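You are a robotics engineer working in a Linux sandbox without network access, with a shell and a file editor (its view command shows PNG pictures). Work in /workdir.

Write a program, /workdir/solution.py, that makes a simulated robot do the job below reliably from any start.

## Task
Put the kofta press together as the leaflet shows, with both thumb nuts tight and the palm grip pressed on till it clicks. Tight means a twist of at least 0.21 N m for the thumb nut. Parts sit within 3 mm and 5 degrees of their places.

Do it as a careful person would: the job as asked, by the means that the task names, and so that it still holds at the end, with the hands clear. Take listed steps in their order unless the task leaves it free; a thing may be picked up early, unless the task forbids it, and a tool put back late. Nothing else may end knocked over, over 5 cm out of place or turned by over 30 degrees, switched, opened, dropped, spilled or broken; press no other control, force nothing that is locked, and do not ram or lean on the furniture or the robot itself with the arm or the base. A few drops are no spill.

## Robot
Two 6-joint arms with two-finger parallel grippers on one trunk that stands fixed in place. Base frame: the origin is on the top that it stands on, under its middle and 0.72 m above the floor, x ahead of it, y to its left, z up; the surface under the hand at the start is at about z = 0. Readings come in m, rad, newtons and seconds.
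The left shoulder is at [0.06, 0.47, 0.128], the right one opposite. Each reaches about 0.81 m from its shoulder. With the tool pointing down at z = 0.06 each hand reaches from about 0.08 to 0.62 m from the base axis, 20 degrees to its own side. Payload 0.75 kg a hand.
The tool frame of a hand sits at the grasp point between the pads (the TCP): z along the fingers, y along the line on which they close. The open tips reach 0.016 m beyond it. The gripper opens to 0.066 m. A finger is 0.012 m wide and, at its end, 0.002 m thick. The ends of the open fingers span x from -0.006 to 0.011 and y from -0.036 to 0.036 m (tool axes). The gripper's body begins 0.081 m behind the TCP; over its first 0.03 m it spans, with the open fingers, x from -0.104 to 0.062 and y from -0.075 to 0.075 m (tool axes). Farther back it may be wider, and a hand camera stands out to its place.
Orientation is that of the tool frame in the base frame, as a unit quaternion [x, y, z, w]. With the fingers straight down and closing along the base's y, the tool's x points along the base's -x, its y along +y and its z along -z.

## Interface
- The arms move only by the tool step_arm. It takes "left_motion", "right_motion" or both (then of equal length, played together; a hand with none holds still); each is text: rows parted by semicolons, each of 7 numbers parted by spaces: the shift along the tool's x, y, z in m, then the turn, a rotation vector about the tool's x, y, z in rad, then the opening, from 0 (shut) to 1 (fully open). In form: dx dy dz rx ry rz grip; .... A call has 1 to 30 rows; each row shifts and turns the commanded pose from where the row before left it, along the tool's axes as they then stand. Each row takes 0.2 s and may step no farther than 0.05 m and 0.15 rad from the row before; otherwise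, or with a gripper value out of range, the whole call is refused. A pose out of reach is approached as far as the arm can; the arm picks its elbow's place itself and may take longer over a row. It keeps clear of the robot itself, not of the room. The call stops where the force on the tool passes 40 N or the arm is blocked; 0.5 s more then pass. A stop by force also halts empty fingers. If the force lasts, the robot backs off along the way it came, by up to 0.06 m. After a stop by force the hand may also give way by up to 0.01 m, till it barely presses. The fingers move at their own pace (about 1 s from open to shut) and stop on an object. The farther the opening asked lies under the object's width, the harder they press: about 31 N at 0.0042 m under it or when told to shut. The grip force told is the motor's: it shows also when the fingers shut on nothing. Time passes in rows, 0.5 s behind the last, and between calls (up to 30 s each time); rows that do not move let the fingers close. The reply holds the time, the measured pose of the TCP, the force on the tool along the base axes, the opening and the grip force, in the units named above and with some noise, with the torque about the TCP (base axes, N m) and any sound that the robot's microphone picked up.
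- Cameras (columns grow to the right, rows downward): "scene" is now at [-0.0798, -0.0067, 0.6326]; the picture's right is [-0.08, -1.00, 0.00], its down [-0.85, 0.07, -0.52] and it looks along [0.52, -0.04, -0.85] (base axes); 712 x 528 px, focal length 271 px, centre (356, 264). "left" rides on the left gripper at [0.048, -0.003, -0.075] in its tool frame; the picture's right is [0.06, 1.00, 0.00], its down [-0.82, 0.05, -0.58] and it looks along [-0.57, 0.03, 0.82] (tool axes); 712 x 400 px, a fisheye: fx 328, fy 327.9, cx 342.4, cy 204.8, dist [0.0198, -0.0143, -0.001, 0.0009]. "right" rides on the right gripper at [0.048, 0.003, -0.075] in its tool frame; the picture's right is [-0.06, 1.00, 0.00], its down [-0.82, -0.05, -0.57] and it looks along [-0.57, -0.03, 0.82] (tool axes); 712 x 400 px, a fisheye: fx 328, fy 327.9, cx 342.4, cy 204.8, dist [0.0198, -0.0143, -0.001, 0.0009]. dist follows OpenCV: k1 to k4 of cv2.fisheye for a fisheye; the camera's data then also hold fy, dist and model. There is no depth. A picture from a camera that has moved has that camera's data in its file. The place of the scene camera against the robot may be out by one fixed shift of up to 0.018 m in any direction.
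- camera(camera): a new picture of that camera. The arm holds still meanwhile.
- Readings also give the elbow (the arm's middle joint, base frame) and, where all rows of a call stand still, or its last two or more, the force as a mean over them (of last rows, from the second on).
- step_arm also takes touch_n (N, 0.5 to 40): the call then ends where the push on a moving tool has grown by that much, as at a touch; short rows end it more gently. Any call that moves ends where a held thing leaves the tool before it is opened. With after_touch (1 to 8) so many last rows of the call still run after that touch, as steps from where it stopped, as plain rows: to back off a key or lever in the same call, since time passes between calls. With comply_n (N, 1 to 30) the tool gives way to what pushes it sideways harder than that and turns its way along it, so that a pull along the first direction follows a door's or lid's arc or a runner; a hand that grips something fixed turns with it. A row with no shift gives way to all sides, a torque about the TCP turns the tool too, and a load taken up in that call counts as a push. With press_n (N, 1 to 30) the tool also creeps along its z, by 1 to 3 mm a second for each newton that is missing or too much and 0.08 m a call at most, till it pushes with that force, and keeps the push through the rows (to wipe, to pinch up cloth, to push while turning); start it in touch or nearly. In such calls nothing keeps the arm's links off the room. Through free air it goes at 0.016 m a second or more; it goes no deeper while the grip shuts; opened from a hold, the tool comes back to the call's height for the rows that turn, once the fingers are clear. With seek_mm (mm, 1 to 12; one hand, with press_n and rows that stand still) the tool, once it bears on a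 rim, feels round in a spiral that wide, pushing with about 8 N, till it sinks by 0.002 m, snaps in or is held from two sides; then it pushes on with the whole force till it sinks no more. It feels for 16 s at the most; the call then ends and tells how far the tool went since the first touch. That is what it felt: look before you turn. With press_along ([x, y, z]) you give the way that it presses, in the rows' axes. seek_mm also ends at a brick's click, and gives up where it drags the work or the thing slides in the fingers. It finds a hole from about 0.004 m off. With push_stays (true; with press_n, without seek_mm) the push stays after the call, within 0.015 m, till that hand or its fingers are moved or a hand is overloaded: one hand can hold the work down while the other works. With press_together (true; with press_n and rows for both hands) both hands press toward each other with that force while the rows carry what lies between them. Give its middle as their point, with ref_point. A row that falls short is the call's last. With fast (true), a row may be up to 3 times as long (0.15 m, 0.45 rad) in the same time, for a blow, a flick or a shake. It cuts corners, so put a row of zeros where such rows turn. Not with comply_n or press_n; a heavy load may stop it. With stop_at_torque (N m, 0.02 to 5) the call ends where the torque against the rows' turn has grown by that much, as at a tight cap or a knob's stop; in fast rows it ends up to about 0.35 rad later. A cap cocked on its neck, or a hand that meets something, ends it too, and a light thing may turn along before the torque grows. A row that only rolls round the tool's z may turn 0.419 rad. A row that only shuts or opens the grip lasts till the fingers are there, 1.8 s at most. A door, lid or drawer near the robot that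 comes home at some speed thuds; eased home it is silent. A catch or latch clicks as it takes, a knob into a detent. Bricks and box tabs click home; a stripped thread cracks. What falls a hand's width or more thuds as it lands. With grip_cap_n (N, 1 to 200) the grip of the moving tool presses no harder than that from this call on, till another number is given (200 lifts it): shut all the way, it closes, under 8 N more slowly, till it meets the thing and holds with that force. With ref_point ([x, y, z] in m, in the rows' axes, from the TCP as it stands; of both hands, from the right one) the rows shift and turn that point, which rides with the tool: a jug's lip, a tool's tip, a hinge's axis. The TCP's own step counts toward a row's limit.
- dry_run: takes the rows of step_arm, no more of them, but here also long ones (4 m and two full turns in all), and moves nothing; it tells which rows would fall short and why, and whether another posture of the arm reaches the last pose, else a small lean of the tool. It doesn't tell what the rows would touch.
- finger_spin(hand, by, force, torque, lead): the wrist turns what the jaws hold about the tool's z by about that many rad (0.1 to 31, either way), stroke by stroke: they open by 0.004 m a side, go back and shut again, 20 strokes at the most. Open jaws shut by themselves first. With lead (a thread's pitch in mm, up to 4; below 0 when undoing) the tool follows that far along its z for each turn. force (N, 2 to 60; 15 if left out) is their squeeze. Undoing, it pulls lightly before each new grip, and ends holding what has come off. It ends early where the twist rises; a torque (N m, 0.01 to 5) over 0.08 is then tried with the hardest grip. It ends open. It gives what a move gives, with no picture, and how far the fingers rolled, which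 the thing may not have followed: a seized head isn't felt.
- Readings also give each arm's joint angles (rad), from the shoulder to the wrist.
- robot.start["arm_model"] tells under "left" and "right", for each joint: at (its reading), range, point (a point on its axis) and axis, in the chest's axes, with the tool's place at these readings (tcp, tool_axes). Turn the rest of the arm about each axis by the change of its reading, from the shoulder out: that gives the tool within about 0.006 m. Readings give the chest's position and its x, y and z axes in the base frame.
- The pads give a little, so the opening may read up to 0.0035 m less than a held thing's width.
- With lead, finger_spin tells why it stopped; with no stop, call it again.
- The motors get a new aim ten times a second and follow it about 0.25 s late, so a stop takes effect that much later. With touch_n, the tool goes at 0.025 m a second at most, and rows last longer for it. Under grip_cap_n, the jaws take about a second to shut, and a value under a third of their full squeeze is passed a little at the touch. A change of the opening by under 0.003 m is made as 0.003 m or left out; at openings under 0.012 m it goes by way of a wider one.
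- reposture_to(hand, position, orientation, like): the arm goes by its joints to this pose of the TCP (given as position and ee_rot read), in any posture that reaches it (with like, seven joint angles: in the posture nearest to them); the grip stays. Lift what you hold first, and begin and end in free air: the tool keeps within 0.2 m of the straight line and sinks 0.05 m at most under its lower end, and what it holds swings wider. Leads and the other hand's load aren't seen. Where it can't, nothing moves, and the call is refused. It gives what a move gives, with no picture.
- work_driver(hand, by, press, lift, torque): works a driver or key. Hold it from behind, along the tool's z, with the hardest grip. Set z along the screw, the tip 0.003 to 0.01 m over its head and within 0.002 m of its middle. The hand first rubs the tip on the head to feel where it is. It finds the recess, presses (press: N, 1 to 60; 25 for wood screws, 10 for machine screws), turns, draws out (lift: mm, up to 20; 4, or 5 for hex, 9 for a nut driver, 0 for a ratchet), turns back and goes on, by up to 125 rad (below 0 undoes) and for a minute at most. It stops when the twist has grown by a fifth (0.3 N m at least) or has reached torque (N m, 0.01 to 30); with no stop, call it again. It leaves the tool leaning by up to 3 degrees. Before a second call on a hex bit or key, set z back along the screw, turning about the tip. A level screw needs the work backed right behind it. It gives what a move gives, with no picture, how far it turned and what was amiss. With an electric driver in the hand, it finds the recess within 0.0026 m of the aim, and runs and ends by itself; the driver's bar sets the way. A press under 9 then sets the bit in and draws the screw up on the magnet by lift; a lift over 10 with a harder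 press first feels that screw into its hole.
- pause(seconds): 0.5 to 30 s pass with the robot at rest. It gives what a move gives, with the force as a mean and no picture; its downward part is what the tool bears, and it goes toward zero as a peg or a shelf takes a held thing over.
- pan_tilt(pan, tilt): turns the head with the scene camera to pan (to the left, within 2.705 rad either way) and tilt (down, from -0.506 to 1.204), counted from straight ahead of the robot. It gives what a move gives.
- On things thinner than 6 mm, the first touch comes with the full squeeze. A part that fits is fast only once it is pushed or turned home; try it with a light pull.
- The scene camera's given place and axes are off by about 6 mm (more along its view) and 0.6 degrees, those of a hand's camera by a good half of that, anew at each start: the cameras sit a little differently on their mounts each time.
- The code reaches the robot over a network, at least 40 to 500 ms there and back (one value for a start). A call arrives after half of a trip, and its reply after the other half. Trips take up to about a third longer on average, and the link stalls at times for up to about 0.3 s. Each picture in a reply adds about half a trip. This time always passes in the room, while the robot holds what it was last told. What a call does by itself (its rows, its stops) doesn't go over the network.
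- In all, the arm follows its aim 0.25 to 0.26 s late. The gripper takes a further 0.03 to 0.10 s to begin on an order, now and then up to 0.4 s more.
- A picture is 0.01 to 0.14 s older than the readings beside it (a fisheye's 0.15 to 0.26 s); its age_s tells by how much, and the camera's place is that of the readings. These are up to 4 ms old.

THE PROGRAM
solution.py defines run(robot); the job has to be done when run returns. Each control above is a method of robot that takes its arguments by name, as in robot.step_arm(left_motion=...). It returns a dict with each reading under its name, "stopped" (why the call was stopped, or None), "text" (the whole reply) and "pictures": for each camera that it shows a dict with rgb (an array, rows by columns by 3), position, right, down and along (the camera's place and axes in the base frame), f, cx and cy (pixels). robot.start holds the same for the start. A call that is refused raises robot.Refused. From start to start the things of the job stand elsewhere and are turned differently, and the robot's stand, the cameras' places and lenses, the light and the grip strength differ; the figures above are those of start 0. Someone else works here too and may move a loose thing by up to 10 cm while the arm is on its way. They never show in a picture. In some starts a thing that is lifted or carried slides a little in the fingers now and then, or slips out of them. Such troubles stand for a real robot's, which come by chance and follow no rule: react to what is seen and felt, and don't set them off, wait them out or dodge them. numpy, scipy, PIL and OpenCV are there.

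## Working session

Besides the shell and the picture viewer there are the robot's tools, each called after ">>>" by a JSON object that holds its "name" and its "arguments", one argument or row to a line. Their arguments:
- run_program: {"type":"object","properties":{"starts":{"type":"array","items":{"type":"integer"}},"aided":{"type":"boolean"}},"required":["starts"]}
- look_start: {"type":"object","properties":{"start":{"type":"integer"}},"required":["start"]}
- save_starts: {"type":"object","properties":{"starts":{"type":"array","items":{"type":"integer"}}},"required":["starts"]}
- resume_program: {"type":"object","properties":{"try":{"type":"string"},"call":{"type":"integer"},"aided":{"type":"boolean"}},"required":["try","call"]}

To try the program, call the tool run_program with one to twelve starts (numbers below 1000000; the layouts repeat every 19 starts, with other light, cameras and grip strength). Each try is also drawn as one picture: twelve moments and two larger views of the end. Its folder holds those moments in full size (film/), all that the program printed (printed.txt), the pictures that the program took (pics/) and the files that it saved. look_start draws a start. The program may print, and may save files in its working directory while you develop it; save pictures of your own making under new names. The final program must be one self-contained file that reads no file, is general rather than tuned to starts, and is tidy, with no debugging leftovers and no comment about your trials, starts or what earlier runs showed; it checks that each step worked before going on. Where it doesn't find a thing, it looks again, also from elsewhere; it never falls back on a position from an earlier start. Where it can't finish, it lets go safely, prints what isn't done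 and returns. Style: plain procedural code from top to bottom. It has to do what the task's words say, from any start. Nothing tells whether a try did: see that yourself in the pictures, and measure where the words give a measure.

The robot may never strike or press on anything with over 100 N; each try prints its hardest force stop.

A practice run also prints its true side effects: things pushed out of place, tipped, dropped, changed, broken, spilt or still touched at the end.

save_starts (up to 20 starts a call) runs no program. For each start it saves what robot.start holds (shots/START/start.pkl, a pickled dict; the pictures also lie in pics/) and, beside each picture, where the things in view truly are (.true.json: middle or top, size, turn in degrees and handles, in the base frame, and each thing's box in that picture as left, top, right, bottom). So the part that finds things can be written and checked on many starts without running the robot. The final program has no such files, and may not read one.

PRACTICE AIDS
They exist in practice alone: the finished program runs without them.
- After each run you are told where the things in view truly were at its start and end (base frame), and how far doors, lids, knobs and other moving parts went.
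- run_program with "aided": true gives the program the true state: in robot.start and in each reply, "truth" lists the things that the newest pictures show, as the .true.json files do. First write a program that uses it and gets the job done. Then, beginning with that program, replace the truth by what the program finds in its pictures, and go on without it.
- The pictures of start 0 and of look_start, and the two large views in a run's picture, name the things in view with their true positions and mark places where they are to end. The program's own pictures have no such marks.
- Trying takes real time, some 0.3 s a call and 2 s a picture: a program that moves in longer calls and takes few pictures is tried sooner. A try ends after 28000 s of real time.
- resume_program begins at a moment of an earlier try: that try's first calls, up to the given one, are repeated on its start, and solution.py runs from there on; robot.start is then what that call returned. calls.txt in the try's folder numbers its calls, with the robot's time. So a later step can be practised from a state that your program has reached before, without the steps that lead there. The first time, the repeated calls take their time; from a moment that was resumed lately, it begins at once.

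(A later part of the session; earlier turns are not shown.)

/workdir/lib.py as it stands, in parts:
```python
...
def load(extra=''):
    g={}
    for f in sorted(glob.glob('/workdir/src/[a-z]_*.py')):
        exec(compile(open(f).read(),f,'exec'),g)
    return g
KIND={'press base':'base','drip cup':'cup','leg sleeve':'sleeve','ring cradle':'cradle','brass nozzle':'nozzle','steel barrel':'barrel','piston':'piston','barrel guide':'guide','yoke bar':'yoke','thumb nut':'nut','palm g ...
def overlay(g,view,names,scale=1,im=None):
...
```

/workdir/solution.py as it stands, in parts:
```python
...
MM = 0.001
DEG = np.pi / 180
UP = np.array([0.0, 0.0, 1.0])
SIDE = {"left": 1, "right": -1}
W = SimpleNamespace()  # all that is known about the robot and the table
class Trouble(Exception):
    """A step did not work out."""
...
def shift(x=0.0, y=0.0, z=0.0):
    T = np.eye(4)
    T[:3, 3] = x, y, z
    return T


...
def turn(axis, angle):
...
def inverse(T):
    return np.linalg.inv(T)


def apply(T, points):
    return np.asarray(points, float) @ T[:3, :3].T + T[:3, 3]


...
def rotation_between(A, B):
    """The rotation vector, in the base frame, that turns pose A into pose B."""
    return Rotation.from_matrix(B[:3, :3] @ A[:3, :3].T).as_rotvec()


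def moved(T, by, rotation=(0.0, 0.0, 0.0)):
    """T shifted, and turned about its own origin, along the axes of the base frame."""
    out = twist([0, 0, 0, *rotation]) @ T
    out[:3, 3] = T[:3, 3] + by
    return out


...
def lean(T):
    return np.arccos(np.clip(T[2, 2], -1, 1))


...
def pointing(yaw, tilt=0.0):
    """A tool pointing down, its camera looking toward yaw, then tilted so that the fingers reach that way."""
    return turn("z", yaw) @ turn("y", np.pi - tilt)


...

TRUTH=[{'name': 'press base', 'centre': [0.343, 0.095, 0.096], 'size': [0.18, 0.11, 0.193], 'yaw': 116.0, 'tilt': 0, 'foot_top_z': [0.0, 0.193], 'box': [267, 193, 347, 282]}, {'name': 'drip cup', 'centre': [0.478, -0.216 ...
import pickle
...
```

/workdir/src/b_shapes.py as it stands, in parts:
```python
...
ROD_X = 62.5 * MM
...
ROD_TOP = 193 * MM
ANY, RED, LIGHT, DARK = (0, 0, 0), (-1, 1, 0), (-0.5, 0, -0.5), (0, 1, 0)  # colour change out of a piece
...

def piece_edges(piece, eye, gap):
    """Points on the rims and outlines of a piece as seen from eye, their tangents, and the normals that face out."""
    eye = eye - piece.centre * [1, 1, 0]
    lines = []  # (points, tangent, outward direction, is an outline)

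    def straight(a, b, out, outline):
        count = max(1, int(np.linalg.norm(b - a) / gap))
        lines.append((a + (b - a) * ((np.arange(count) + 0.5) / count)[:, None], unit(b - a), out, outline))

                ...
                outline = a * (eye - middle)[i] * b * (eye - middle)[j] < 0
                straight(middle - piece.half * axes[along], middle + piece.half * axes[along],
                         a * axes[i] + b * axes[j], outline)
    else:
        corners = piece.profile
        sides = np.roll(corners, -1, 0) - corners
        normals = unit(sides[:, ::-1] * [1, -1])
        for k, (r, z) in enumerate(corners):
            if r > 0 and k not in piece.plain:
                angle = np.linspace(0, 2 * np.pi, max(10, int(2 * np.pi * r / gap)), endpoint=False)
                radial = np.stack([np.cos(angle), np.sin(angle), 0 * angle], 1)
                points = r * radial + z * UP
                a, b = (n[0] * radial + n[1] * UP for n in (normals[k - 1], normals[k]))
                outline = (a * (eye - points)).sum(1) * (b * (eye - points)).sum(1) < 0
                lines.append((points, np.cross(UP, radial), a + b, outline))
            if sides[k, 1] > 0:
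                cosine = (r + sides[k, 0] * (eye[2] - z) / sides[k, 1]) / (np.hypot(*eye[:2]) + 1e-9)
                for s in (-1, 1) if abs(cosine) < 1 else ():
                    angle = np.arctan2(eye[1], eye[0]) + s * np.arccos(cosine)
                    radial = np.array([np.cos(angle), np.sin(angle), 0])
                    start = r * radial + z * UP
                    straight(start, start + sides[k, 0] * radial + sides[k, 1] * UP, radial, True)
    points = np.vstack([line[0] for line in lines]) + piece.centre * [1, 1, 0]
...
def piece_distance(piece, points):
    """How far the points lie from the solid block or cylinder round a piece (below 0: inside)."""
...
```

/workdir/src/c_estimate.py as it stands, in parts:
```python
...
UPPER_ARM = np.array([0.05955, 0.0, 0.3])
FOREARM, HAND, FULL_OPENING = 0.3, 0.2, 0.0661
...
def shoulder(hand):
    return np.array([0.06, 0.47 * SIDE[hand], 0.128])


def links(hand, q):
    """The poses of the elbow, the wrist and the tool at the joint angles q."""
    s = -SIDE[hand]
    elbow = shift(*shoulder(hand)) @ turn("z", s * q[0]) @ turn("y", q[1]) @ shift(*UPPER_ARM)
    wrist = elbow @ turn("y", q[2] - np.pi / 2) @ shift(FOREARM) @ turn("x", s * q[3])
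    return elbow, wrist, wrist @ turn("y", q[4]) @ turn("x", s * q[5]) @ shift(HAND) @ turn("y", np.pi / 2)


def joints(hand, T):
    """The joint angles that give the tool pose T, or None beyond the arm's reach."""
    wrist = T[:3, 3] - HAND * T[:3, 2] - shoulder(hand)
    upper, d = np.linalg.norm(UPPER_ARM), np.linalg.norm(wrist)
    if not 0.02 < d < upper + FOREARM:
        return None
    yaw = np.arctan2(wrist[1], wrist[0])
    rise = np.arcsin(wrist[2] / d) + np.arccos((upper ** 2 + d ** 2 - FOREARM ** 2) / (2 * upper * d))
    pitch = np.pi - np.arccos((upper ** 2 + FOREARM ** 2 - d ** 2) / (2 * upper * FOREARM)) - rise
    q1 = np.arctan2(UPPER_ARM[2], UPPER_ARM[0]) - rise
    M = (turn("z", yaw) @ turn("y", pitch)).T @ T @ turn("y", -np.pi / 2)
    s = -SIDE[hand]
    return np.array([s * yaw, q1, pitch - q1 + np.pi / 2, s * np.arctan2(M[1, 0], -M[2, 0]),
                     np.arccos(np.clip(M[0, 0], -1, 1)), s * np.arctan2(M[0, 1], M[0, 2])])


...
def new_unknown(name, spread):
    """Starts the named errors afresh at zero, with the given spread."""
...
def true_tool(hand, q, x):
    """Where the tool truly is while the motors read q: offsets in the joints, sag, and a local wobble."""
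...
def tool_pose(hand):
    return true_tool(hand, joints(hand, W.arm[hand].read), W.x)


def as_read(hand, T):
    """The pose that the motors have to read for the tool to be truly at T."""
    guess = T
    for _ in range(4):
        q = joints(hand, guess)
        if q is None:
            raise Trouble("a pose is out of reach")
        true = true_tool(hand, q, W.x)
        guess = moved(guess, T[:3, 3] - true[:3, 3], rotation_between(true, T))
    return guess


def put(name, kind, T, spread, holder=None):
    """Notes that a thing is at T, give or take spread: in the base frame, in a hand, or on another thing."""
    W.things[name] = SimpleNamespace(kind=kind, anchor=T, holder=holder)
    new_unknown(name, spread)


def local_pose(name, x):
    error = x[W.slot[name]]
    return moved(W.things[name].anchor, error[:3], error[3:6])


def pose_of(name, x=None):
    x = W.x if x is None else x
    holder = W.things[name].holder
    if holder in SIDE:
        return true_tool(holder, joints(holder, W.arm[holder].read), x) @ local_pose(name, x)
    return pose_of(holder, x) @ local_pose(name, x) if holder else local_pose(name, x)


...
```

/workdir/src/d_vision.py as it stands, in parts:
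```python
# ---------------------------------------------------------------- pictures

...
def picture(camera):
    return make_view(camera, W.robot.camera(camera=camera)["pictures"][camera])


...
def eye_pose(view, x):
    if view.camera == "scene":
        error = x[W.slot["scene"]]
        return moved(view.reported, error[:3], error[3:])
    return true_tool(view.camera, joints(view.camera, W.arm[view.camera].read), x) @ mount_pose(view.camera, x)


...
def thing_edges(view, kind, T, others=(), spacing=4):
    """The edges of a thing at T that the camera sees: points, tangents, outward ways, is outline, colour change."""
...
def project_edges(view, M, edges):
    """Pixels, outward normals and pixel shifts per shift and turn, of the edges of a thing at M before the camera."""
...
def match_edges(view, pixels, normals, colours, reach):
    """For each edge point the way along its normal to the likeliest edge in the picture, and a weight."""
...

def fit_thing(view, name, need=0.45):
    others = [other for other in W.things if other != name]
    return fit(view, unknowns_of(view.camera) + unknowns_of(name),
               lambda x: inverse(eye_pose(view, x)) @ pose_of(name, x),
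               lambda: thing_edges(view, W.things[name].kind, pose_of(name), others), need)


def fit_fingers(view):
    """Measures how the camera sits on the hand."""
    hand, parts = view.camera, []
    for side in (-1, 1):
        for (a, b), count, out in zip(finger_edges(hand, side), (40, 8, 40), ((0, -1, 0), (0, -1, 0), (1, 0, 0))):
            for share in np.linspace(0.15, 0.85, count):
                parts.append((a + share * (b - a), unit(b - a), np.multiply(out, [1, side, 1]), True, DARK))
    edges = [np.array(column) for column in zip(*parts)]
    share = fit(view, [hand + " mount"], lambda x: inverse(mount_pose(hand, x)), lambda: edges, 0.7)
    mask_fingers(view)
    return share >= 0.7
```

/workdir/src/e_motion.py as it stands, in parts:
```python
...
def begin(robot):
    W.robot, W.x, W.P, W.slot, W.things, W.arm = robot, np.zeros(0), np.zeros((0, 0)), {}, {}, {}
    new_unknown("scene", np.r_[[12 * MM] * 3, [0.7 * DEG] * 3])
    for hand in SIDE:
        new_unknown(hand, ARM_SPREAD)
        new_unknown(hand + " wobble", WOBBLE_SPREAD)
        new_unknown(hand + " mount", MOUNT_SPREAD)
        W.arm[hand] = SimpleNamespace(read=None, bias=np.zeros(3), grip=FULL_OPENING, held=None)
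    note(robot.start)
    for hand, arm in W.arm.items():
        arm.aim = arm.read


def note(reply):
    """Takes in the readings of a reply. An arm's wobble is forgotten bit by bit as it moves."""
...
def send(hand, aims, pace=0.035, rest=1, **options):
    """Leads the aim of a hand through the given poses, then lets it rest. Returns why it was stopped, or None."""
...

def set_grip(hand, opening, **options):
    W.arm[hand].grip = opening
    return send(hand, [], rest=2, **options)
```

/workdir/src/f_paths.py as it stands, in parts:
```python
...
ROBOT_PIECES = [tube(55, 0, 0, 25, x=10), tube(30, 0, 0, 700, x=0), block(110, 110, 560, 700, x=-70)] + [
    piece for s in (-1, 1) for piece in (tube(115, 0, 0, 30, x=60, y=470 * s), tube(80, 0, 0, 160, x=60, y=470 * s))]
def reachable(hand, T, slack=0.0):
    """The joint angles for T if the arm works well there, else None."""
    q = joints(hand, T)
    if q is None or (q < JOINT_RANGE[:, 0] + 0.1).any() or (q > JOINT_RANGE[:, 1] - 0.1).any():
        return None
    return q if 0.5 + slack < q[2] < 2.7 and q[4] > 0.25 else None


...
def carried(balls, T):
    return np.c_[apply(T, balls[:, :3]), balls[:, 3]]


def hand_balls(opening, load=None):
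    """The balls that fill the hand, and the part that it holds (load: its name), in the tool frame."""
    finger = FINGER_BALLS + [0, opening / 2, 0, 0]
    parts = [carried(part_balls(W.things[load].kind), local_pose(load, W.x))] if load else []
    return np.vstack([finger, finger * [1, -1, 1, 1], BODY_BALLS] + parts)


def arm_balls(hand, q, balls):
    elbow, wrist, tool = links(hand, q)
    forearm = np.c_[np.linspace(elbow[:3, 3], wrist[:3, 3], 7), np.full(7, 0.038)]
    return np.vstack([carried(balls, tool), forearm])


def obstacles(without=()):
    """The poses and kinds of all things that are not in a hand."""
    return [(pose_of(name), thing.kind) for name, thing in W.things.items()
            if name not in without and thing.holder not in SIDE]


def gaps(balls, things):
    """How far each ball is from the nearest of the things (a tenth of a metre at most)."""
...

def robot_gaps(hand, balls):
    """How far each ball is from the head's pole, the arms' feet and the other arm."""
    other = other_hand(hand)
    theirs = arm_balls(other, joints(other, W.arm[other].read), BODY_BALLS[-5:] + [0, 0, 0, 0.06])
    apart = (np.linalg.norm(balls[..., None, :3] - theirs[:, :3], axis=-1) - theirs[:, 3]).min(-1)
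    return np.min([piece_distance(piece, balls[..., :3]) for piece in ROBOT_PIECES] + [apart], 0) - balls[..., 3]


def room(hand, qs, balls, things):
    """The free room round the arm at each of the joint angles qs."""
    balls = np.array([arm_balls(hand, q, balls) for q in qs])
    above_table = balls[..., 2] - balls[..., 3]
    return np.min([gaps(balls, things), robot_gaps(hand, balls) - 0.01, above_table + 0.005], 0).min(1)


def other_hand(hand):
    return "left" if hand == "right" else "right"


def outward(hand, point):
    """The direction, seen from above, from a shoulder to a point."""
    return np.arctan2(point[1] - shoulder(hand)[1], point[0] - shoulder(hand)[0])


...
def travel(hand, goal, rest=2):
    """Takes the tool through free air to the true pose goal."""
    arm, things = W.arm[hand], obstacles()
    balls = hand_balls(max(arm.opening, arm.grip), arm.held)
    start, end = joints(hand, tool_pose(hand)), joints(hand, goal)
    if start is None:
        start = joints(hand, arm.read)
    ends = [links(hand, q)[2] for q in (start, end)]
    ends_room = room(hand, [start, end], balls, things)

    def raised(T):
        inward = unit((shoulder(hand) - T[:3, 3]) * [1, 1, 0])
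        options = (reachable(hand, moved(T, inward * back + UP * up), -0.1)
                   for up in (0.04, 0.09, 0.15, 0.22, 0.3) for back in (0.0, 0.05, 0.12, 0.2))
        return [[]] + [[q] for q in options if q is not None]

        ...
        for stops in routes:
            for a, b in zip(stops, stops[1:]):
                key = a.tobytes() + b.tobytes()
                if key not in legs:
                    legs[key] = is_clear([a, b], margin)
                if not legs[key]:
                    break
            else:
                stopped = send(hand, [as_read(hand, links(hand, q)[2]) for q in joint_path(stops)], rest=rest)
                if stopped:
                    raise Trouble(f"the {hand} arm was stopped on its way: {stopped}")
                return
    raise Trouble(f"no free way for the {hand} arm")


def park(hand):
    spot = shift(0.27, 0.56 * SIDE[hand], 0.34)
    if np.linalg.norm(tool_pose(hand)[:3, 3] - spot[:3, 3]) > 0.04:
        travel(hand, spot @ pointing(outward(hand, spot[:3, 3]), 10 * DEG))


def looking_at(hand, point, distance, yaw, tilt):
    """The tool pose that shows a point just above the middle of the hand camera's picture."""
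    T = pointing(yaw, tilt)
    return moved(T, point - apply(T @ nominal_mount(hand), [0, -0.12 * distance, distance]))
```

View /workdir/v/a.png

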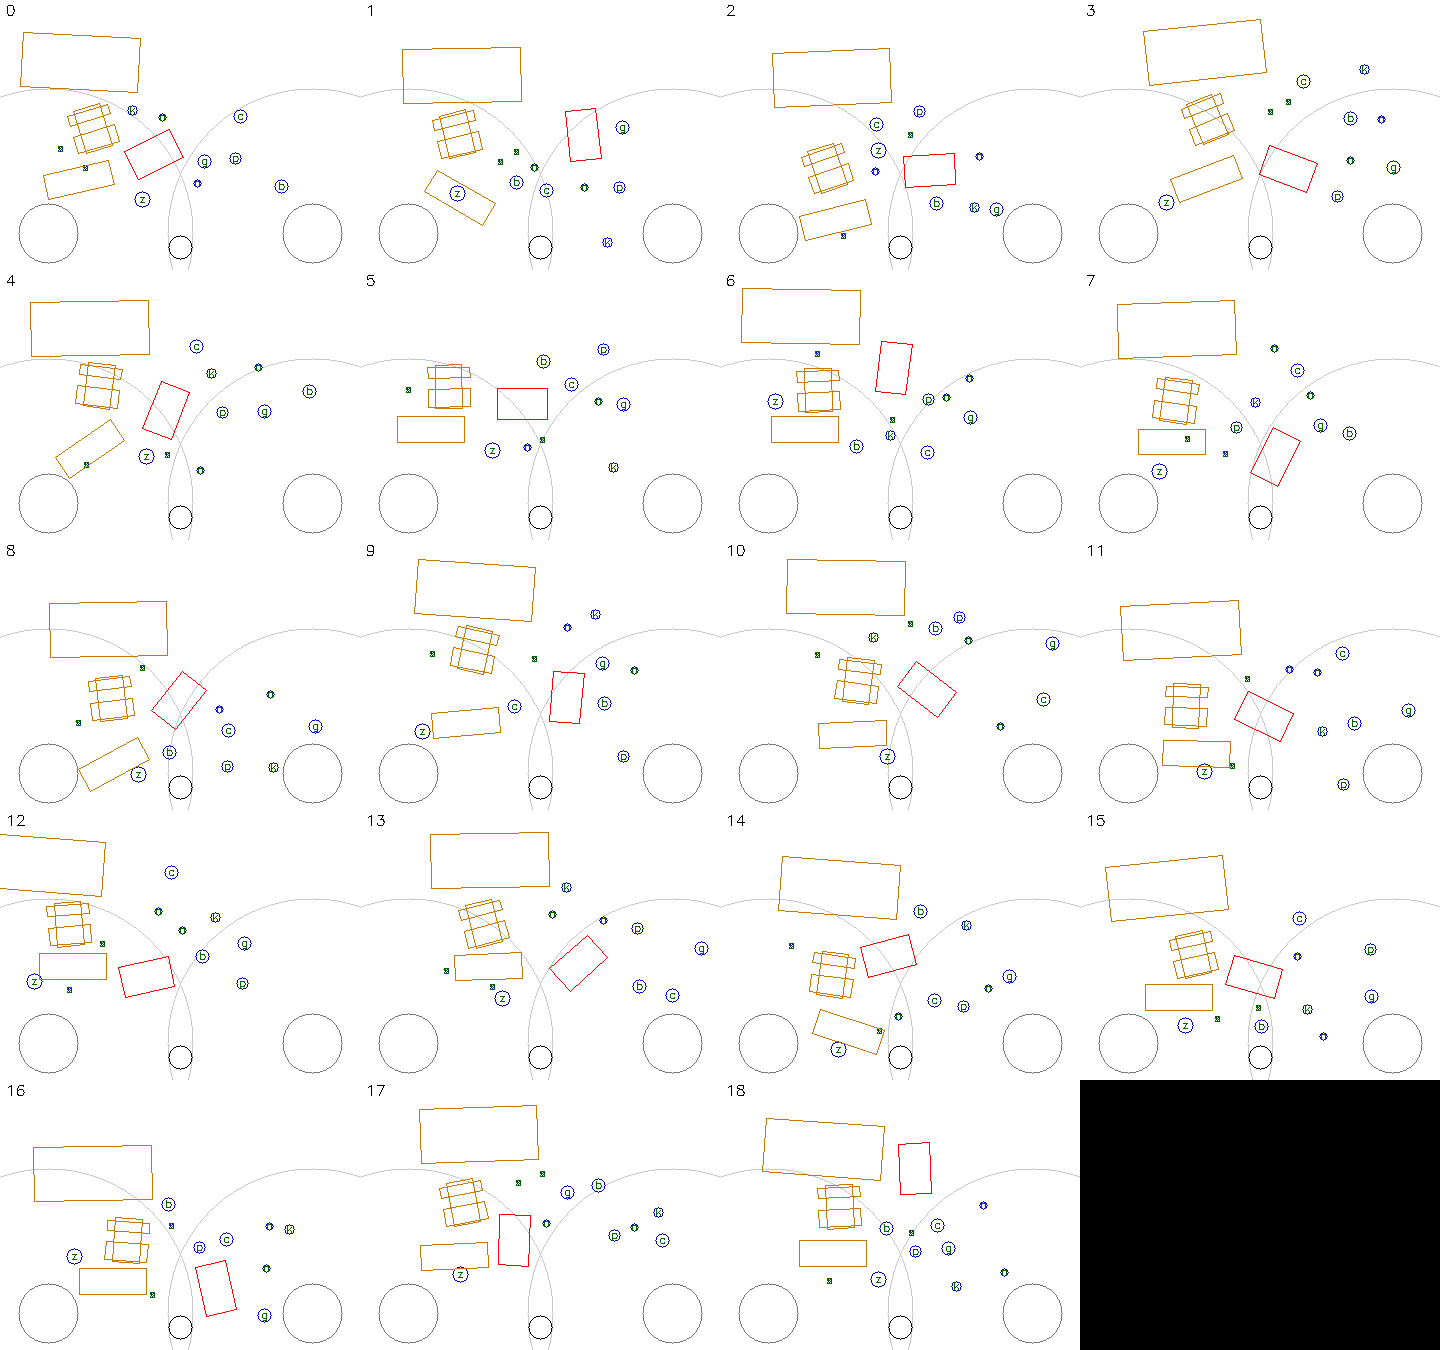

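```bash
cd /workdir; python - <<'EOF'
s=open('src/b_shapes.py').read()
a=s.index('ROD_X = '); b=s.index('def piece_edges')
s=s[:a]+'''ROD_X, ROD_TOP = 62 * MM, 193 * MM
ANY, RED = (0, 0, 0), (-0.8, 0.8, 0)  # how the colour changes across a piece's outline, going out


def lathe(profile, x=0.0, y=0.0, soft=()):
    """A turned piece: (radius, height) corners, up the outside and down the inside.

    The corners numbered in soft show in a picture only where they are part of the outline.
    """
    profile = np.array(profile, float) * MM
    low, high = profile[:, 1].min(), profile[:, 1].max()
    return SimpleNamespace(profile=profile, centre=np.array([x * MM, y * MM, (low + high) / 2]), edge=ANY,
                           half=np.array([profile[:, 0].max()] * 2 + [(high - low) / 2]), soft=soft)


def tube(outer, inner, low, high, x=0.0, y=0.0, soft=()):
    return lathe([(outer, low), (outer, high), (inner, high), (inner, low)], x, y, soft)


def block(length, width, low, high, x=0.0, y=0.0, edge=ANY, ends=True):
    return SimpleNamespace(profile=None, centre=np.array([x, y, (low + high) / 2]) * MM, edge=edge, ends=ends,
                           half=np.array([length, width, high - low]) * MM / 2)


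def bar(ring, bore):
    """The cradle and the yoke: a ring with two arms that end in eyes for the rods."""
    def eye(outer, inner, x):
        return lathe([(outer, 0), (outer, 8), (inner + 1.15, 8), (inner, 6.85), (inner, 0)], x, soft=(1, 2))

    reach = np.sqrt(ring ** 2 - 10.4 ** 2)
    return [eye(ring, bore, 0)] + [piece for s in (-1, 1) for piece in (
        eye(13, 4.6, s * ROD_X / MM), block(54.2 - reach, 20.8, 0, 8, x=s * (54.2 + reach) / 2, ends=False))]


SHAPES = {
    "base": [block(179.2, 109.2, 3.4, 15.4, edge=RED), lathe([(31, 16), (31, 22), (28, 22), (26, 16)], soft=(0, 3))] + [
        piece for s in (-1, 1) for piece in (
            tube(3.95, 0, 16, 175, x=s * ROD_X / MM, soft=(0, 1)), tube(3.85, 0, 175, 193, x=s * ROD_X / MM))],
    "cup": [lathe([(23, 0), (25, 1.7), (25, 20), (22.15, 20), (22.15, 3), (0, 3), (0, 0)], soft=(0, 1, 4))],
    "sleeve": [lathe([(9.9, 0), (9.9, 50), (5.7, 50), (4.6, 48.9), (4.6, 0)], soft=(1, 3))],
    "cradle": bar(31.5, 23.7),
    "nozzle": [lathe([(11.1, 0), (24.2, 25.6), (24.2, 28.1), (29.6, 28.1), (29.6, 44.1), (28.1, 44.1), (25.8, 38.7),
                      (25.8, 32), (18.5, 32), (6, 0)], soft=(1, 2, 6, 7, 9))],
    "barrel": [tube(25.5, 23.7, 0, 80)],
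    "piston": [lathe([(21.2, 0), (22.7, 2.3), (22.7, 15.4), (0, 15.4), (0, 0)], soft=(0, 1)),
               tube(5, 0, 15.4, 120, soft=(0,)),
               lathe([(3.5, 120), (3.5, 128.8), (2.2, 132), (0, 132), (0, 120)], soft=(0, 1))],
    "guide": [lathe([(20.7, 0), (23, 2), (23, 7), (28, 7), (28, 17), (5.3, 17), (5.3, 0)], soft=(0, 1, 2, 3))],
    "yoke": bar(18, 5.45),
    "nut": [tube(15.15, 4, 4, 14)],
    "grip": [lathe([(9.7, 0), (17.6, 8.8), (19, 18.5), (15.5, 26), (0, 27), (0, 0)], soft=(0, 1, 2, 3))],
    "board": [block(239, 89.6, 0, 11.6), tube(33, 24.4, 12, 44, x=-70.8)],
    "rest": [block(9.6, 155.6, 0, 15.8, x=s * 43) for s in (-1, 1)] + [block(76, 39.6, 0, 5.7, ends=False)],
    "leaflet": [block(420, 193, 0, 265)],
}


'''+s[b:]
s=s.replace('''            if r > 0 and k not in piece.plain:''','''            if r > 0:''')
s=s.replace('''                lines.append((points, np.cross(UP, radial), a + b, outline))''','''                shows = outline | (k not in piece.soft)
                lines.append((points[shows], np.cross(UP, radial[shows]), (a + b)[shows], outline[shows]))''')
open('src/b_shapes.py','w').write(s)

s=open('src/c_estimate.py').read()
s=s.replace('''    """The joint angles that give the tool pose T, or None beyond the arm's reach."""
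    wrist = T[:3, 3] - HAND * T[:3, 2] - shoulder(hand)
    upper, d = np.linalg.norm(UPPER_ARM), np.linalg.norm(wrist)
    if not 0.02 < d < upper + FOREARM:
        return None
    yaw = np.arctan2(wrist[1], wrist[0])
    rise = np.arcsin(wrist[2] / d) + np.arccos''','''    """The joint angles that give the tool pose T, or that stretch the arm toward it."""
    wrist = T[:3, 3] - HAND * T[:3, 2] - shoulder(hand)
    upper = np.linalg.norm(UPPER_ARM)
    d = min(max(np.linalg.norm(wrist), 0.02), upper + FOREARM - 1e-9)
    yaw = np.arctan2(wrist[1], wrist[0])
    rise = np.arctan2(wrist[2], np.hypot(*wrist[:2])) + np.arccos''')
s=s.replace('''        q = joints(hand, guess)
        if q is None:
            raise Trouble("a pose is out of reach")
        true = true_tool(hand, q, W.x)
        guess = moved(guess,''','''        q = joints(hand, guess)
        true = true_tool(hand, q, W.x)
        guess = moved(links(hand, q)[2],''')
s=s.replace('''def put(name, kind, T, spread, holder=None):
    """Notes that a thing is at T, give or take spread: in the base frame, in a hand, or on another thing."""
    W.things[name] = SimpleNamespace(kind=kind, anchor=T, holder=holder)
    new_unknown(name, spread)
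''','''def put(name, T, spread, holder=None, pivot=0.0):
    """Notes that a thing is at T: in the base frame, in a hand, or on another thing.

    Its spread counts at the height pivot on its axis.
    """
    W.things[name] = SimpleNamespace(kind=name.split()[0], anchor=T, holder=holder)
    new_unknown(name, np.zeros(6))
    lever = np.eye(6)
    lever[:3, 3:] = np.cross(np.eye(3), -pivot * T[:3, 2]).T
    W.P[np.ix_(W.slot[name], W.slot[name])] = lever @ np.diag(np.square(spread)) @ lever.T


def spread_of(across, height, tip, spin):
    """A spread of poses, from millimetres and degrees."""
    return np.array([across * MM, across * MM, height * MM, tip * DEG, tip * DEG, spin * DEG])
''')
open('src/c_estimate.py','w').write(s)

s=open('src/d_vision.py').read()
s=s.replace("True, DARK))","True, (0, 1, 0)))")
open('src/d_vision.py','w').write(s)

s=open('src/f_paths.py').read()
s=s.replace("    if q is None or (q < JOINT","    if (q < JOINT").replace('''    if start is None:
        start = joints(hand, arm.read)
''','')
s=s.replace('''                stopped = send(hand, [as_read''','''                arm.trim = np.zeros(6)
                stopped = send(hand, [as_read''')
open('src/f_paths.py','w').write(s)

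s=open('src/e_motion.py').read()
s=s.replace("bias=np.zeros(3), grip","bias=np.zeros(3), trim=np.zeros(6), grip")
s+='''def miss_of(hand, goal):
    """The shift and turn that the tool lacks to be at goal."""
    T = tool_pose(hand)
    return np.r_[goal[:3, 3] - T[:3, 3], rotation_between(T, goal)]


def steer(hand, goal, pace=0.01, learn=0.7, **options):
    """Moves the tool straight to a true pose. It aims off by the arm's trim and learns that from the miss."""
    arm = W.arm[hand]
    stopped = send(hand, [moved(as_read(hand, goal), arm.trim[:3], arm.trim[3:])], pace, **options)
    if stopped:
        raise Trouble(f"the {hand} arm was stopped: {stopped}")
    miss, most = miss_of(hand, goal), spread_of(12, 20, 2, 2)
    arm.trim = np.clip(arm.trim + learn * miss, -most, most)
    return miss


'''
open('src/e_motion.py','w').write(s)
EOF
cat > src/h_plans.py <<'EOF'
# ---------------------------------------------------------------- choosing grasps

PAD = shift(-3.5 * MM, 0, -10 * MM)  # from the middle of the pads to the TCP
GRASPS = {  # the width of each part where it is taken, and the heights on it where the pads may lie
    "cup": (50, (14, 17)), "sleeve": (20, (42, 34)), "cradle": (63, (4, 7)), "nozzle": (59, (37, 40)),
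    "barrel": (51, (68,)), "piston": (10, (105,)), "guide": (56, (12, 14)), "yoke": (36, (7, 8.5)),
    "nut": (30, (9.5, 12)), "grip": (38, (17, 20))}
BARS = ("cradle", "yoke")
YAWS = np.arange(24) * 15 * DEG
TILTS = np.array([0, 10, 20, 30, 40, 50, 60, -10, -20, -40, -50]) * DEG
HOVER, LIFT = 35 * MM, 45 * MM


def width_of(kind):
    return GRASPS[kind][0] * MM


def wide_for(kind):
    return min(FULL_OPENING, width_of(kind) + 16 * MM)


def strain(q):
    """How awkward a posture is."""
    return 1.5 * max(0, 1 - q[2]) + max(0, q[2] - 2.3) + 0.15 * abs(q[3]) + 0.06 * abs(q[5]) + max(0, 0.6 - q[4])


def cheapest(hand, options, opening, things):
    """Of options (cost, tool poses, result), the cost and result of the best that the arm can pass through freely."""
    ranked = []
    for cost, poses, result in options:
        qs = list(itertools.takewhile(lambda q: q is not None, (reachable(hand, T) for T in poses)))
        if len(qs) == len(poses) and np.ptp(qs, axis=0).max() < 1.5:
            ranked.append((cost + max(map(strain, qs)), qs, result))
    balls, best = hand_balls(opening), (np.inf, None)
    least = np.where(np.r_[balls[:, 2] > 0, [False] * 7], 0.3 * MM, 4 * MM)
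    for cost, qs, result in sorted(ranked, key=lambda option: option[0]):
        if cost >= best[0]:
            break
        world = np.array([arm_balls(hand, q, balls) for q in qs])
        if (np.minimum(gaps(world, things), world[..., 2] - world[..., 3]) > least).all() and (
                fixed_gaps(world) > 0.02).all():
            free = gaps(world + [0, 0, 15 * MM, 0], things).min()
            best = min(best, (cost + max(0, 1 - free / (15 * MM)), result), key=lambda option: option[0])
    return best


def fits_hand(kind, hold):
    """Whether the open hand goes round a part with the tool at hold in the part's frame."""
    return gaps(carried(hand_balls(wide_for(kind)), hold), [(np.eye(4), kind)]).min() > 0.5 * MM


def lowering(T, rise, drop=0.0):
    """The poses on the straight way down to drop above T, from rise above it."""
    return [moved(T, UP * up) for up in np.linspace(rise, drop, int((rise - drop) / 0.02) + 2)]


def rise_over(place, seated):
    """How far above its seat the tool begins to lower a part."""
    rise = place.entries[0] + 20 * MM
    return max(rise, ROD_TOP + 36 * MM - seated[2, 3]) if place.holder else rise


def goal_of(place):
    return pose_of(place.holder) @ place.pose if place.holder else place.pose


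def plan_place(hand, name, hold, places):
    """The best way to set a part down with the tool at hold in its frame: (cost, (place, spin, drop))."""
    kind, options = W.things[name].kind, []
    for place in places:
        goal = goal_of(place)
        for spin in (0, np.pi) if kind in BARS and place.holder else YAWS:
            seated = goal @ turn("z", spin) @ hold
            for drop in (0.0, 0.02, 0.035, 0.048) if kind == "sleeve" and place.holder else (0.0,):
                poses = lowering(seated, rise_over(place, seated), drop)
                options.append((place.cost + 15 * drop, poses, (place, spin, drop)))
    return cheapest(hand, options, wide_for(kind), obstacles([name]))


def plan_pick(hand, name, holds):
    """The best of the holds to take a part with: (cost, hold)."""
    T, kind = pose_of(name), W.things[name].kind
    options = [(3 * max(0, abs((T @ hold)[2, 1]) - 0.05), [T @ hold @ shift(z=-HOVER), T @ hold @ shift(z=-HOVER / 2), T @ hold,
                                                           moved(T @ hold, UP * LIFT)], hold) for hold in holds]
    return cheapest(hand, options, wide_for(kind), obstacles([name]))


def plan_carry(name, places, tilts=TILTS, hands=SIDE):
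    """The best way for one hand to take a part to one of the places: (cost, hand, hold), or None."""
    kind, best = W.things[name].kind, None
    for hand, tilt, (rank, height) in itertools.product(hands, tilts, enumerate(GRASPS[kind][1])):
        start = 0.5 * abs(tilt) + 0.4 * rank
        holds = [shift(z=height * MM) @ pointing(yaw, tilt) @ PAD for yaw in YAWS]
        for alike in [holds[k::12] for k in range(12)] if kind in BARS else [holds]:
            if (best and start >= best[0]) or not fits_hand(kind, alike[0]):
                continue
            cost, hold = plan_pick(hand, name, alike)
            if hold is not None and not (best and start + cost >= best[0]):
                cost += start + plan_place(hand, name, hold, places)[0]
                if cost < (best[0] if best else np.inf):
                    best = cost, hand, hold
    return best


EOF
python - <<'EOF'
s=open('/workdir/src/f_paths.py').read()
a=s.index('def robot_gaps'); b=s.index('def room(')
s=s[:a]+'''def fixed_gaps(balls):
    """How far each ball is from the head's pole and the arms' feet."""
    return np.min([piece_distance(piece, balls[..., :3]) for piece in ROBOT_PIECES], 0) - balls[..., 3]


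'''+s[b:]
s=s.replace("robot_gaps(hand, balls) - 0.01","fixed_gaps(balls) - 0.01")
open('/workdir/src/f_paths.py','w').write(s)
EOF
cat > src/i_skills.py <<'EOF'
# ---------------------------------------------------------------- picking and setting down

def look(hand, *names):
    """Takes a picture with a hand and fits the base, what the hand holds and the named things. Returns those found."""
    view, held = picture(hand), W.arm[hand].held
    found = [name for name in dict.fromkeys(["base", *names]) if (fit_thing(view, name) or 0) >= 0.45]
    if held and (fit_thing(view, held) or 0) >= 0.45:
        found.append(held)
    return found


def pad_height(hold):
    return (hold @ inverse(PAD))[2, 3]


def pick(hand, name, hold):
    arm, kind = W.arm[hand], W.things[name].kind
    park(other_hand(hand))
    arm.grip = FULL_OPENING

    def grasp(back=0.0):
        return pose_of(name) @ hold @ shift(z=-back)

    travel(hand, grasp(HOVER))
    if name not in look(hand, name):
        raise Trouble(f"the {name} is not where it was")
    arm.grip = wide_for(kind)
    for back in (25 * MM, 18 * MM):
        steer(hand, grasp(back))
    look(hand, name)
    for back in (14, 12, 11, 10, 9.5):
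        miss = steer(hand, grasp(back * MM))
        if abs(miss[:3] @ grasp()[:3, 1]) < 0.2 * (arm.grip - width_of(kind)):
            break
    for back in (4 * MM, 0):
        miss = steer(hand, grasp(back), learn=0.5)
    set_grip(hand, 0)
    if abs(arm.opening - width_of(kind)) > 4 * MM:
        raise Trouble(f"the {name} is not between the fingers")
    local = inverse(tool_pose(hand)) @ pose_of(name)
    pads = apply(local, UP * pad_height(hold))
    local = moved(local @ shift(z=pad_height(hold)), [0, -pads[1], 0]) @ shift(z=-pad_height(hold))
    put(name, local, [1 * MM, 0.4 * MM, 1 * MM, 0.7 * DEG, 2 * DEG, 2 * DEG], hand, pad_height(hold))
    arm.held, arm.pads = name, pad_height(hold)
    steer(hand, moved(tool_pose(hand), UP * LIFT), learn=0)
    look(hand)


def set_down(hand, places):
    arm = W.arm[hand]
    name = arm.held
    kind = W.things[name].kind
    way = plan_place(hand, name, inverse(local_pose(name, W.x)), places)[1]
    if way is None:
        raise Trouble(f"no way to set the {name} down")
    place, spin, drop = way

    def above(height):
        return moved(goal_of(place) @ turn("z", spin) @ inverse(local_pose(name, W.x)), UP * height)

    top = rise_over(place, above(0))
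    travel(hand, above(top))
    look(hand)
    entry = place.entries[0]
    for height in np.arange(top, entry + 12 * MM, -0.04)[1:]:
        steer(hand, above(height))
    steer(hand, above(entry + 12 * MM))
    steer(hand, above(entry + 8 * MM))
    look(hand)
    for height in (6, 5, 4, 3.5, 3, 2.5, 2):
        miss = steer(hand, above(entry + height * MM))
        if np.hypot(*miss[:2]) < 0.6 * MM:
            break
    look(hand)
    height = entry
    while height > drop:
        near = any(-8 * MM < height - e < 12 * MM for e in place.entries)
        height = max(drop, height - (4 * MM if near else 12 * MM))
        miss = steer(hand, above(height), learn=0.3)
        if miss[2] < -6 * MM:
            look(hand)
            raise Trouble(f"the {name} is stuck")
    steer(hand, above(drop - 1.5 * MM), learn=0)
    look(hand)
    if kind == "nut":
        for _ in range(8):
            r = note(W.robot.finger_spin(hand=hand, by=31, force=15, torque=0.3, lead=1.25))
            log(r["text"].split("\n")[-3:], r["stopped"], {k: v for k, v in r.items() if "left" not in k and "right" not in k and k not in ("text", "truth")}, tool_pose(hand)[:3, 3] - above(0)[:3, 3])
            arm.aim = arm.read
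            if r["stopped"]:
                break
    send(hand, [arm.read])
    set_grip(hand, wide_for(kind))
    put(name, place.pose @ turn("z", spin), spread_of(1.5, 2, 1.5, 1), place.holder, arm.pads)
    arm.held = None
    T = tool_pose(hand)
    arm.trim[:] = 0
    steer(hand, moved(T, UP * 0.03), learn=0.5)
    look(hand, name)
    steer(hand, moved(T, UP * max(0.03, top - drop)), pace=0.02, learn=0)


EOF
cat > src/k_job.py <<'EOF'
# ---------------------------------------------------------------- the job

# Each part, its place on the base (along the rods' line, and height), and the heights where it meets an opening.
STEPS = [("cup", 0, 16, (22,)), ("sleeve", -62, 16, (193,)), ("sleeve 2", 62, 16, (193,)), ("cradle", 0, 66, (193,)),
         ("nozzle", 0, 46, (74, 52)), ("barrel", 0, 78, (90,)), ("piston", 0, 78, (158,)),
         ("guide", 0, 151, (210, 198, 158)), ("yoke", 0, 168, (210, 198, 193)), ("nut", -62, 192, (193,)),
         ("nut 2", 62, 192, (193,)), ("grip", 0, 205, (210,))]


def calibrate(hand):
    centre = pose_of("base")[:3, 3] + UP * 0.05
    for yaw, tilt in ((0, 10), (45, 10), (-45, 10), (0, 35)):
        for more, far in itertools.product((0, 10, 20), (0.34, 0.4)):
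            T = looking_at(hand, centre, far, outward(hand, centre) + yaw * DEG, (tilt + more) * DEG)
            q = reachable(hand, T)
            if q is not None and room(hand, [q], hand_balls(FULL_OPENING), obstacles())[0] > 0.04:
                travel(hand, T)
                view = picture(hand)
                fit_fingers(view)
                for name in W.things:
                    if name != "leaflet":
                        fit_thing(view, name, 0.6)
                break
    park(hand)


def run(robot):
    begin(robot)
    survey()
    for hand in SIDE:
        calibrate(hand)
    for name, x, z, entries in STEPS:
        places = [SimpleNamespace(holder="base", pose=shift(x * MM, 0, z * MM), cost=0.0,
                                  entries=[(entry - z) * MM for entry in entries])]
        plan = plan_carry(name, places, [0.0] if name.startswith("nut") else TILTS)
        if plan is None:
            log("NO PLAN", name)
            continue
        pick(plan[1], name, plan[2])
        set_down(plan[1], places)
    for hand in SIDE:
        park(hand)
EOF
cat > dev.py <<'EOF'


# ================================================================ dev harness (not part of the solution)
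import pickle, time, traceback, os
KIND={'press base':'base','drip cup':'cup','leg sleeve':'sleeve','ring cradle':'cradle','brass nozzle':'nozzle','steel barrel':'barrel','piston':'piston','barrel guide':'guide','yoke bar':'yoke','thumb nut':'nut','palm grip':'grip','wooden rest':'rest','drying board':'board','leaflet':'leaflet'}
D=SimpleNamespace(lines=[],n=0,calls=0,truth=None,depth=0,t0=time.time(),view=None,fits=[],shots=[],cpu=time.process_time())
np.set_printoptions(precision=1,suppress=True,linewidth=200)
def log(*a):
    flush_view()
    D.lines.append(f"{D.calls:4d} "+' '*D.depth+' '.join(str(x) for x in a))
def m6(v): return np.r_[np.asarray(v[:3])/MM,np.asarray(v[3:])/DEG]
def flush_view():
    if D.view is None: return
    v,D.view=D.view,None
    D.lines.append(f"{D.calls:4d} "+' '*D.depth+f"pic {D.n} {v.camera} "+' '.join(D.fits))
    im=v.image.clip(0,255).astype(np.uint8)[:,:,::-1].copy()
    for n in v.tried:
        if n not in W.things: continue
        T=pose_of(n); e=thing_edges(v,W.things[n].kind,T,[o for o in W.things if o!=n])
        if len(e[0])==0: continue
        px,nr,_=project_edges(v,inverse(eye_pose(v,W.x))@T,e); off,w=match_edges(v,px,nr,e[4],1.2)
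        for p,o,ww in zip(px,off,w): cv2.circle(im,tuple(int(round(c*16)) for c in p),10,(255,255,0) if ww>0.5 and abs(o)<1.2 else (255,0,255),-1,cv2.LINE_AA,4)
    cv2.putText(im,str(D.n),(5,15),0,0.5,(0,255,255)); cv2.imwrite(f'o{D.n:03d}.jpg',im)
class Spy:
    def __init__(s,r): s.r=r; s.start=r.start; s.Refused=r.Refused; D.truth=r.start.get('truth')
    def __getattr__(s,k):
        def f(**a):
            flush_view()
            r=getattr(s.r,k)(**a); D.calls+=1
            if k=='camera':
                D.n+=1; D.truth=r.get('truth')
                D.shots.append(dict(n=D.n,camera=a['camera'],pic={q:(cv2.imencode('.png',z)[1] if q=='rgb' else z) for q,z in r['pictures'][a['camera']].items()},truth=D.truth,state=state()))
            else:
                extra=[l for l in r['text'].split('\n') if not l.startswith(('clock','left_','right_','chest','head','left joints','right joints'))]
                if extra or r['stopped']: log('>>',k,r['stopped'],extra)
            return r
        return f
def state():
    import copy
    return copy.deepcopy({k:(v.astype(np.float64) if k=='P' else v) for k,v in vars(W).items() if k not in('robot','reply')})
def vs_truth(n):
    if not D.truth: return ''
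    k=W.things[n].kind; T=pose_of(n)
    ts=[t for t in D.truth if KIND.get(t['name'])==k]
    if not ts: return ''
    c=apply(T,[0,0,HALF[k]*MM]); t=min(ts,key=lambda t:np.linalg.norm(c-t['centre']))
    return ' e%s t%.0f/%s'%(str(np.rint((c-t['centre'])/MM).astype(int)).replace('  ',' '),lean(T)/DEG,t['tilt'])
HALF=dict(base=96.5,cup=10,sleeve=25,cradle=4,nozzle=22,barrel=40,piston=66,guide=8.5,yoke=4,nut=7,grip=13.5,rest=8,board=22,leaflet=132)
def wrap_fn(name,before=None,after=None):
    if name not in globals(): return
    f=globals()[name]
    def g(*a,**k):
        if before: log(before(*a,**k)); D.depth+=1
        try: r=f(*a,**k)
        except Trouble as e:
            if before: log('TROUBLE',e)
            raise
        finally:
            if before: D.depth-=1
        if after:
            t=after(r,*a,**k)
            if t: log(t)
        return r
    globals()[name]=g
def _pic(r,*a,**k): D.view=r; r.tried=[]; D.fits=[]
def _fit(r,v,n,*a,**k):
    if r is not None and D.view is v:
        v.tried.append(n); D.fits.append(f"{n}:{r:.2f}"+vs_truth(n)+(' L'+str(m6(W.x[W.slot[n]])) if W.things[n].holder else '')+';')
def ang(T): return f"tilt {np.degrees(np.arccos(-T[2,2])):.0f}"
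wrap_fn('picture',after=_pic); wrap_fn('fit_thing',after=_fit)
wrap_fn('steer',after=lambda r,h,g,*a,**k:f"steer z={g[2,3]/MM:.1f} miss {m6(r)} trim {W.arm[h].trim[:3]/MM} F {W.arm[h].force} w {W.arm[h].opening/MM:.1f}")
wrap_fn('set_grip',after=lambda r,h,o,**k:f"grip {o/MM:.0f} -> {W.arm[h].opening/MM:.1f} {W.arm[h].squeeze}N")
wrap_fn('travel',after=lambda r,h,g,**k:f"travel {h} {g[:3,3]/MM} {ang(g)} miss {m6(miss_of(h,g))[:3]}")
wrap_fn('pick',before=lambda h,n,hold,*a:f"PICK {n} {h} {ang(hold)} q={joints(h,pose_of(n)@hold)} cpu {time.process_time()-D.cpu:.0f} real {time.time()-D.t0:.0f}")
for _n in ('set_down','survey','calibrate','drag','relay','tighten','press_grip','recover','bring_base','assemble','put_aside'):
    wrap_fn(_n,before=(lambda n:lambda *a,**k:n.upper()+' '+' '.join(x for x in a if isinstance(x,str)))(_n))
if 'survey' not in globals():
    def survey():
        for t in W.robot.start['truth']:
            k=KIND[t['name']]; n=k if k not in W.things else k+' 2'
            put(n,shift(t['centre'][0],t['centre'][1],t['foot_top_z'][0])@turn('z',t['yaw']*DEG),spread_of(3,0.2,0.05,1))
        for h in SIDE: park(h)
        picture('scene')
_run=run
def run(robot):
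    try: _run(Spy(robot))
    except Exception: log(traceback.format_exc()); print(traceback.format_exc()[-400:])
    finally:
        log('END cpu',time.process_time()-D.cpu,'real',time.time()-D.t0)
        open('log.txt','w').write('\n'.join(D.lines)+'\n'); pickle.dump(D.shots,open('shots.pkl','wb'))
EOF
cat > build.py <<'EOF'
import glob,sys
src=''.join(open(f).read() for f in sorted(glob.glob('/workdir/src/[a-z]_*.py')))
if 'final' not in sys.argv: src+=open('/workdir/dev.py').read()
compile(src,'solution.py','exec')
open('/workdir/solution.py','w').write(src); print(len(src.split('\n')),'lines')
EOF
python build.py; cat > t5.py <<'EOF'
import lib,pickle,json,time,sys
from types import SimpleNamespace as NS
g=lib.load(); globals().update(g)
s=int(sys.argv[1])
begin(NS(start=pickle.load(open(f'shots/{s}/start.pkl','rb'))))
for t in json.load(open(f'shots/{s}/pics/000_scene.true.json'))['things']:
    k=lib.KIND[t['name']]; n=k if k not in W.things else k+' 2'
    put(n,shift(t['centre'][0],t['centre'][1],t['foot_top_z'][0])@turn('z',t['yaw']*DEG),spread_of(3,0.2,0.05,1))
for name,x,z,entries in STEPS:
    t0=time.time()
    places=[NS(holder="base",pose=shift(x*MM,0,z*MM),cost=0.0,entries=[(e-z)*MM for e in entries])]
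    p=plan_carry(name,places,[0.0] if name.startswith('nut') else TILTS)
    if p: 
        c,(pl,sp,dr)=plan_place(p[1],name,p[2],places)
        print(name,round(p[0],2),p[1],'tilt',round(np.degrees(np.arccos(-p[2][2,2]))),'drop',dr,round(time.time()-t0,1),end=' | ')
    else: print(name,None,round(time.time()-t0,1),end=' | ')
    put(name,shift(x*MM,0,z*MM),np.zeros(6),'base')
print()
EOF
for s in 0 7 11 15; do python t5.py $s; done
```

```text
1183 lines
cup 1.09 right tilt 50 drop 0.0 0.5 | sleeve 0.84 left tilt 50 drop 0.0 2.2 | sleeve 2 0.72 left tilt 50 drop 0.0 5.5 | cradle 0.43 left tilt 0 drop 0.0 0.8 | nozzle 0.43 left tilt 0 drop 0.0 0.9 | barrel 0.73 right tilt 50 drop 0.0 0.3 | piston 0.78 right tilt 50 drop 0.0 0.3 | guide 0.19 left tilt 20 drop 0.0 0.2 | yoke 0.17 left tilt 10 drop 0.0 0.2 | nut None 0.0 | nut 2 0.32 left tilt 0 drop 0.0 0.0 | grip 0.36 left tilt 10 drop 0.0 0.3 | 
cup 1.28 right tilt 0 drop 0.0 1.8 | sleeve 0.77 left tilt 50 drop 0.0 2.9 | sleeve 2 0.8 right tilt 30 drop 0.02 3.7 | cradle 1.78 left tilt 10 drop 0.0 1.7 | nozzle 1.03 left tilt 40 drop 0.0 1.0 | barrel 0.04 right tilt 0 drop 0.0 0.1 | piston 0.3 right tilt 30 drop 0.0 0.2 | guide 0.03 right tilt 0 drop 0.0 0.2 | yoke 0.86 left tilt 50 drop 0.0 1.2 | nut 0.0 right tilt 0 drop 0.0 0.0 | nut 2 None 0.0 | grip 0.2 right tilt 20 drop 0.0 0.2 | 
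cup 0.86 right tilt 0 drop 0.0 1.9 | sleeve 0.87 left tilt 30 drop 0.02 5.7 | sleeve 2 0.72 right tilt 30 drop 0.02 4.9 | cradle 1.36 left tilt 10 drop 0.0 1.7 | nozzle 0.74 left tilt 50 drop 0.0 1.2 | barrel 0.26 right tilt 10 drop 0.0 0.2 | piston 0.37 right tilt 20 drop 0.0 0.2 | guide 0.36 right tilt 20 drop 0.0 0.3 | yoke 0.53 left tilt 10 drop 0.0 0.7 | nut 0.0 right tilt 0 drop 0.0 0.0 | nut 2 None 0.0 | grip 0.36 right tilt 20 drop 0.0 0.3 | 
cup 1.57 right tilt 50 drop 0.0 1.1 | sleeve 0.76 right tilt 30 drop 0.02 3.1 | sleeve 2 0.93 left tilt 30 drop 0.02 6.3 | cradle 0.95 left tilt 0 drop 0.0 2.3 | nozzle 0.72 left tilt 50 drop 0.0 1.5 | barrel 0.18 left tilt 10 drop 0.0 0.3 | piston 0.4 right tilt 30 drop 0.0 0.3 | guide 0.53 right tilt 30 drop 0.0 0.4 | yoke 0.26 left tilt 10 drop 0.0 0.5 | nut 0.4 right tilt 0 drop 0.0 0.1 | nut 2 None 0.0 | grip 0.32 left tilt 30 drop 0.0 0.2 | 
```

>>> {"name": "run_program", "arguments": {
  "starts": [0],
  "aided": true
}}

```text
start 0: the program ran to its end; ended at 107 s after 28 calls; force stops 0; side effects: none; picture: runs/008_start0/film.png
truly, at the start (base frame, m): press base middle [0.343, 0.095, 0.096], turned 116.0 degrees; drip cup middle [0.478, -0.216, 0.01], turned -94.0 degrees; leg sleeve middle [0.366, 0.428, 0.025], turned 159.0 degrees; leg sleeve middle [0.298, 0.338, 0.037], turned -17.0 degrees; ring cradle middle [0.397, 0.3, 0.02], turned -73.0 degrees; brass nozzle middle [0.181, 0.136, 0.022], turned -52.0 degrees; steel barrel middle [0.229, -0.361, 0.04], turned -124.0 degrees; piston middle [0.327, -0.197, 0.066], turned -39.0 degrees; barrel guide middle [0.318, -0.085, 0.009], turned 175.0 degrees; yoke bar middle [0.483, 0.326, 0.02], turned -73.0 degrees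; thumb nut middle [0.476, 0.066, 0.007], turned -165.0 degrees; thumb nut middle [0.238, -0.06, 0.007], turned -123.0 degrees; palm grip middle [0.501, 0.171, 0.014], turned 151.0 degrees; wooden rest middle [0.435, 0.312, 0.008], turned -73.0 degrees; drying board middle [0.252, 0.364, 0.022], turned -77.0 degrees; leaflet middle [0.671, 0.357, 0.133], turned -93.0 degrees
truly, at the end (base frame, m): press base middle [0.343, 0.095, 0.096], turned 116.0 degrees; drip cup middle [0.478, -0.216, 0.01], turned -94.0 degrees; leg sleeve middle [0.366, 0.428, 0.025], turned 159.0 degrees; leg sleeve middle [0.298, 0.338, 0.037], turned -17.0 degrees; ring cradle middle [0.397, 0.3, 0.02], turned -73.0 degrees; brass nozzle middle [0.181, 0.136, 0.022], turned -52.0 degrees; steel barrel middle [0.229, -0.361, 0.04], turned -124.0 degrees; piston middle [0.327, -0.197, 0.066], turned -39.0 degrees; barrel guide middle [0.318, -0.085, 0.009], turned 175.0 degrees; yoke bar middle [0.483, 0.326, 0.02], turned -73.0 degrees; thumb nut middle [0.476, 0.066, 0.007], turned -165.0 degrees; thumb nut middle [0.238, -0.06, 0.007], turned -123.0 degrees; palm grip middle [0.501, 0.171, 0.014], turned 151.0 degrees; drying board middle [0.252, 0.364, 0.022], turned -77.0 degrees; wooden rest middle [0.435, 0.312, 0.008], turned -73.0 degrees
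", line 1178, in run
    try: _run(Spy(robot))
         ~~~~^^^^^^^^^^^^
  File "solution.py", line 1089, in run
    pick(plan[1], name, plan[2])
    ~~~~^^^^^^^^^^^^^^^^^^^^^^^^
  File "solution.py", line 1146, in g
    try: r=f(*a,**k)
           ~^^^^^^^^
  File "solution.py", line 974, in pick
    raise Trouble(f"the {name} is not where it was")
<run_path>.Trouble: the cup is not where it was
```

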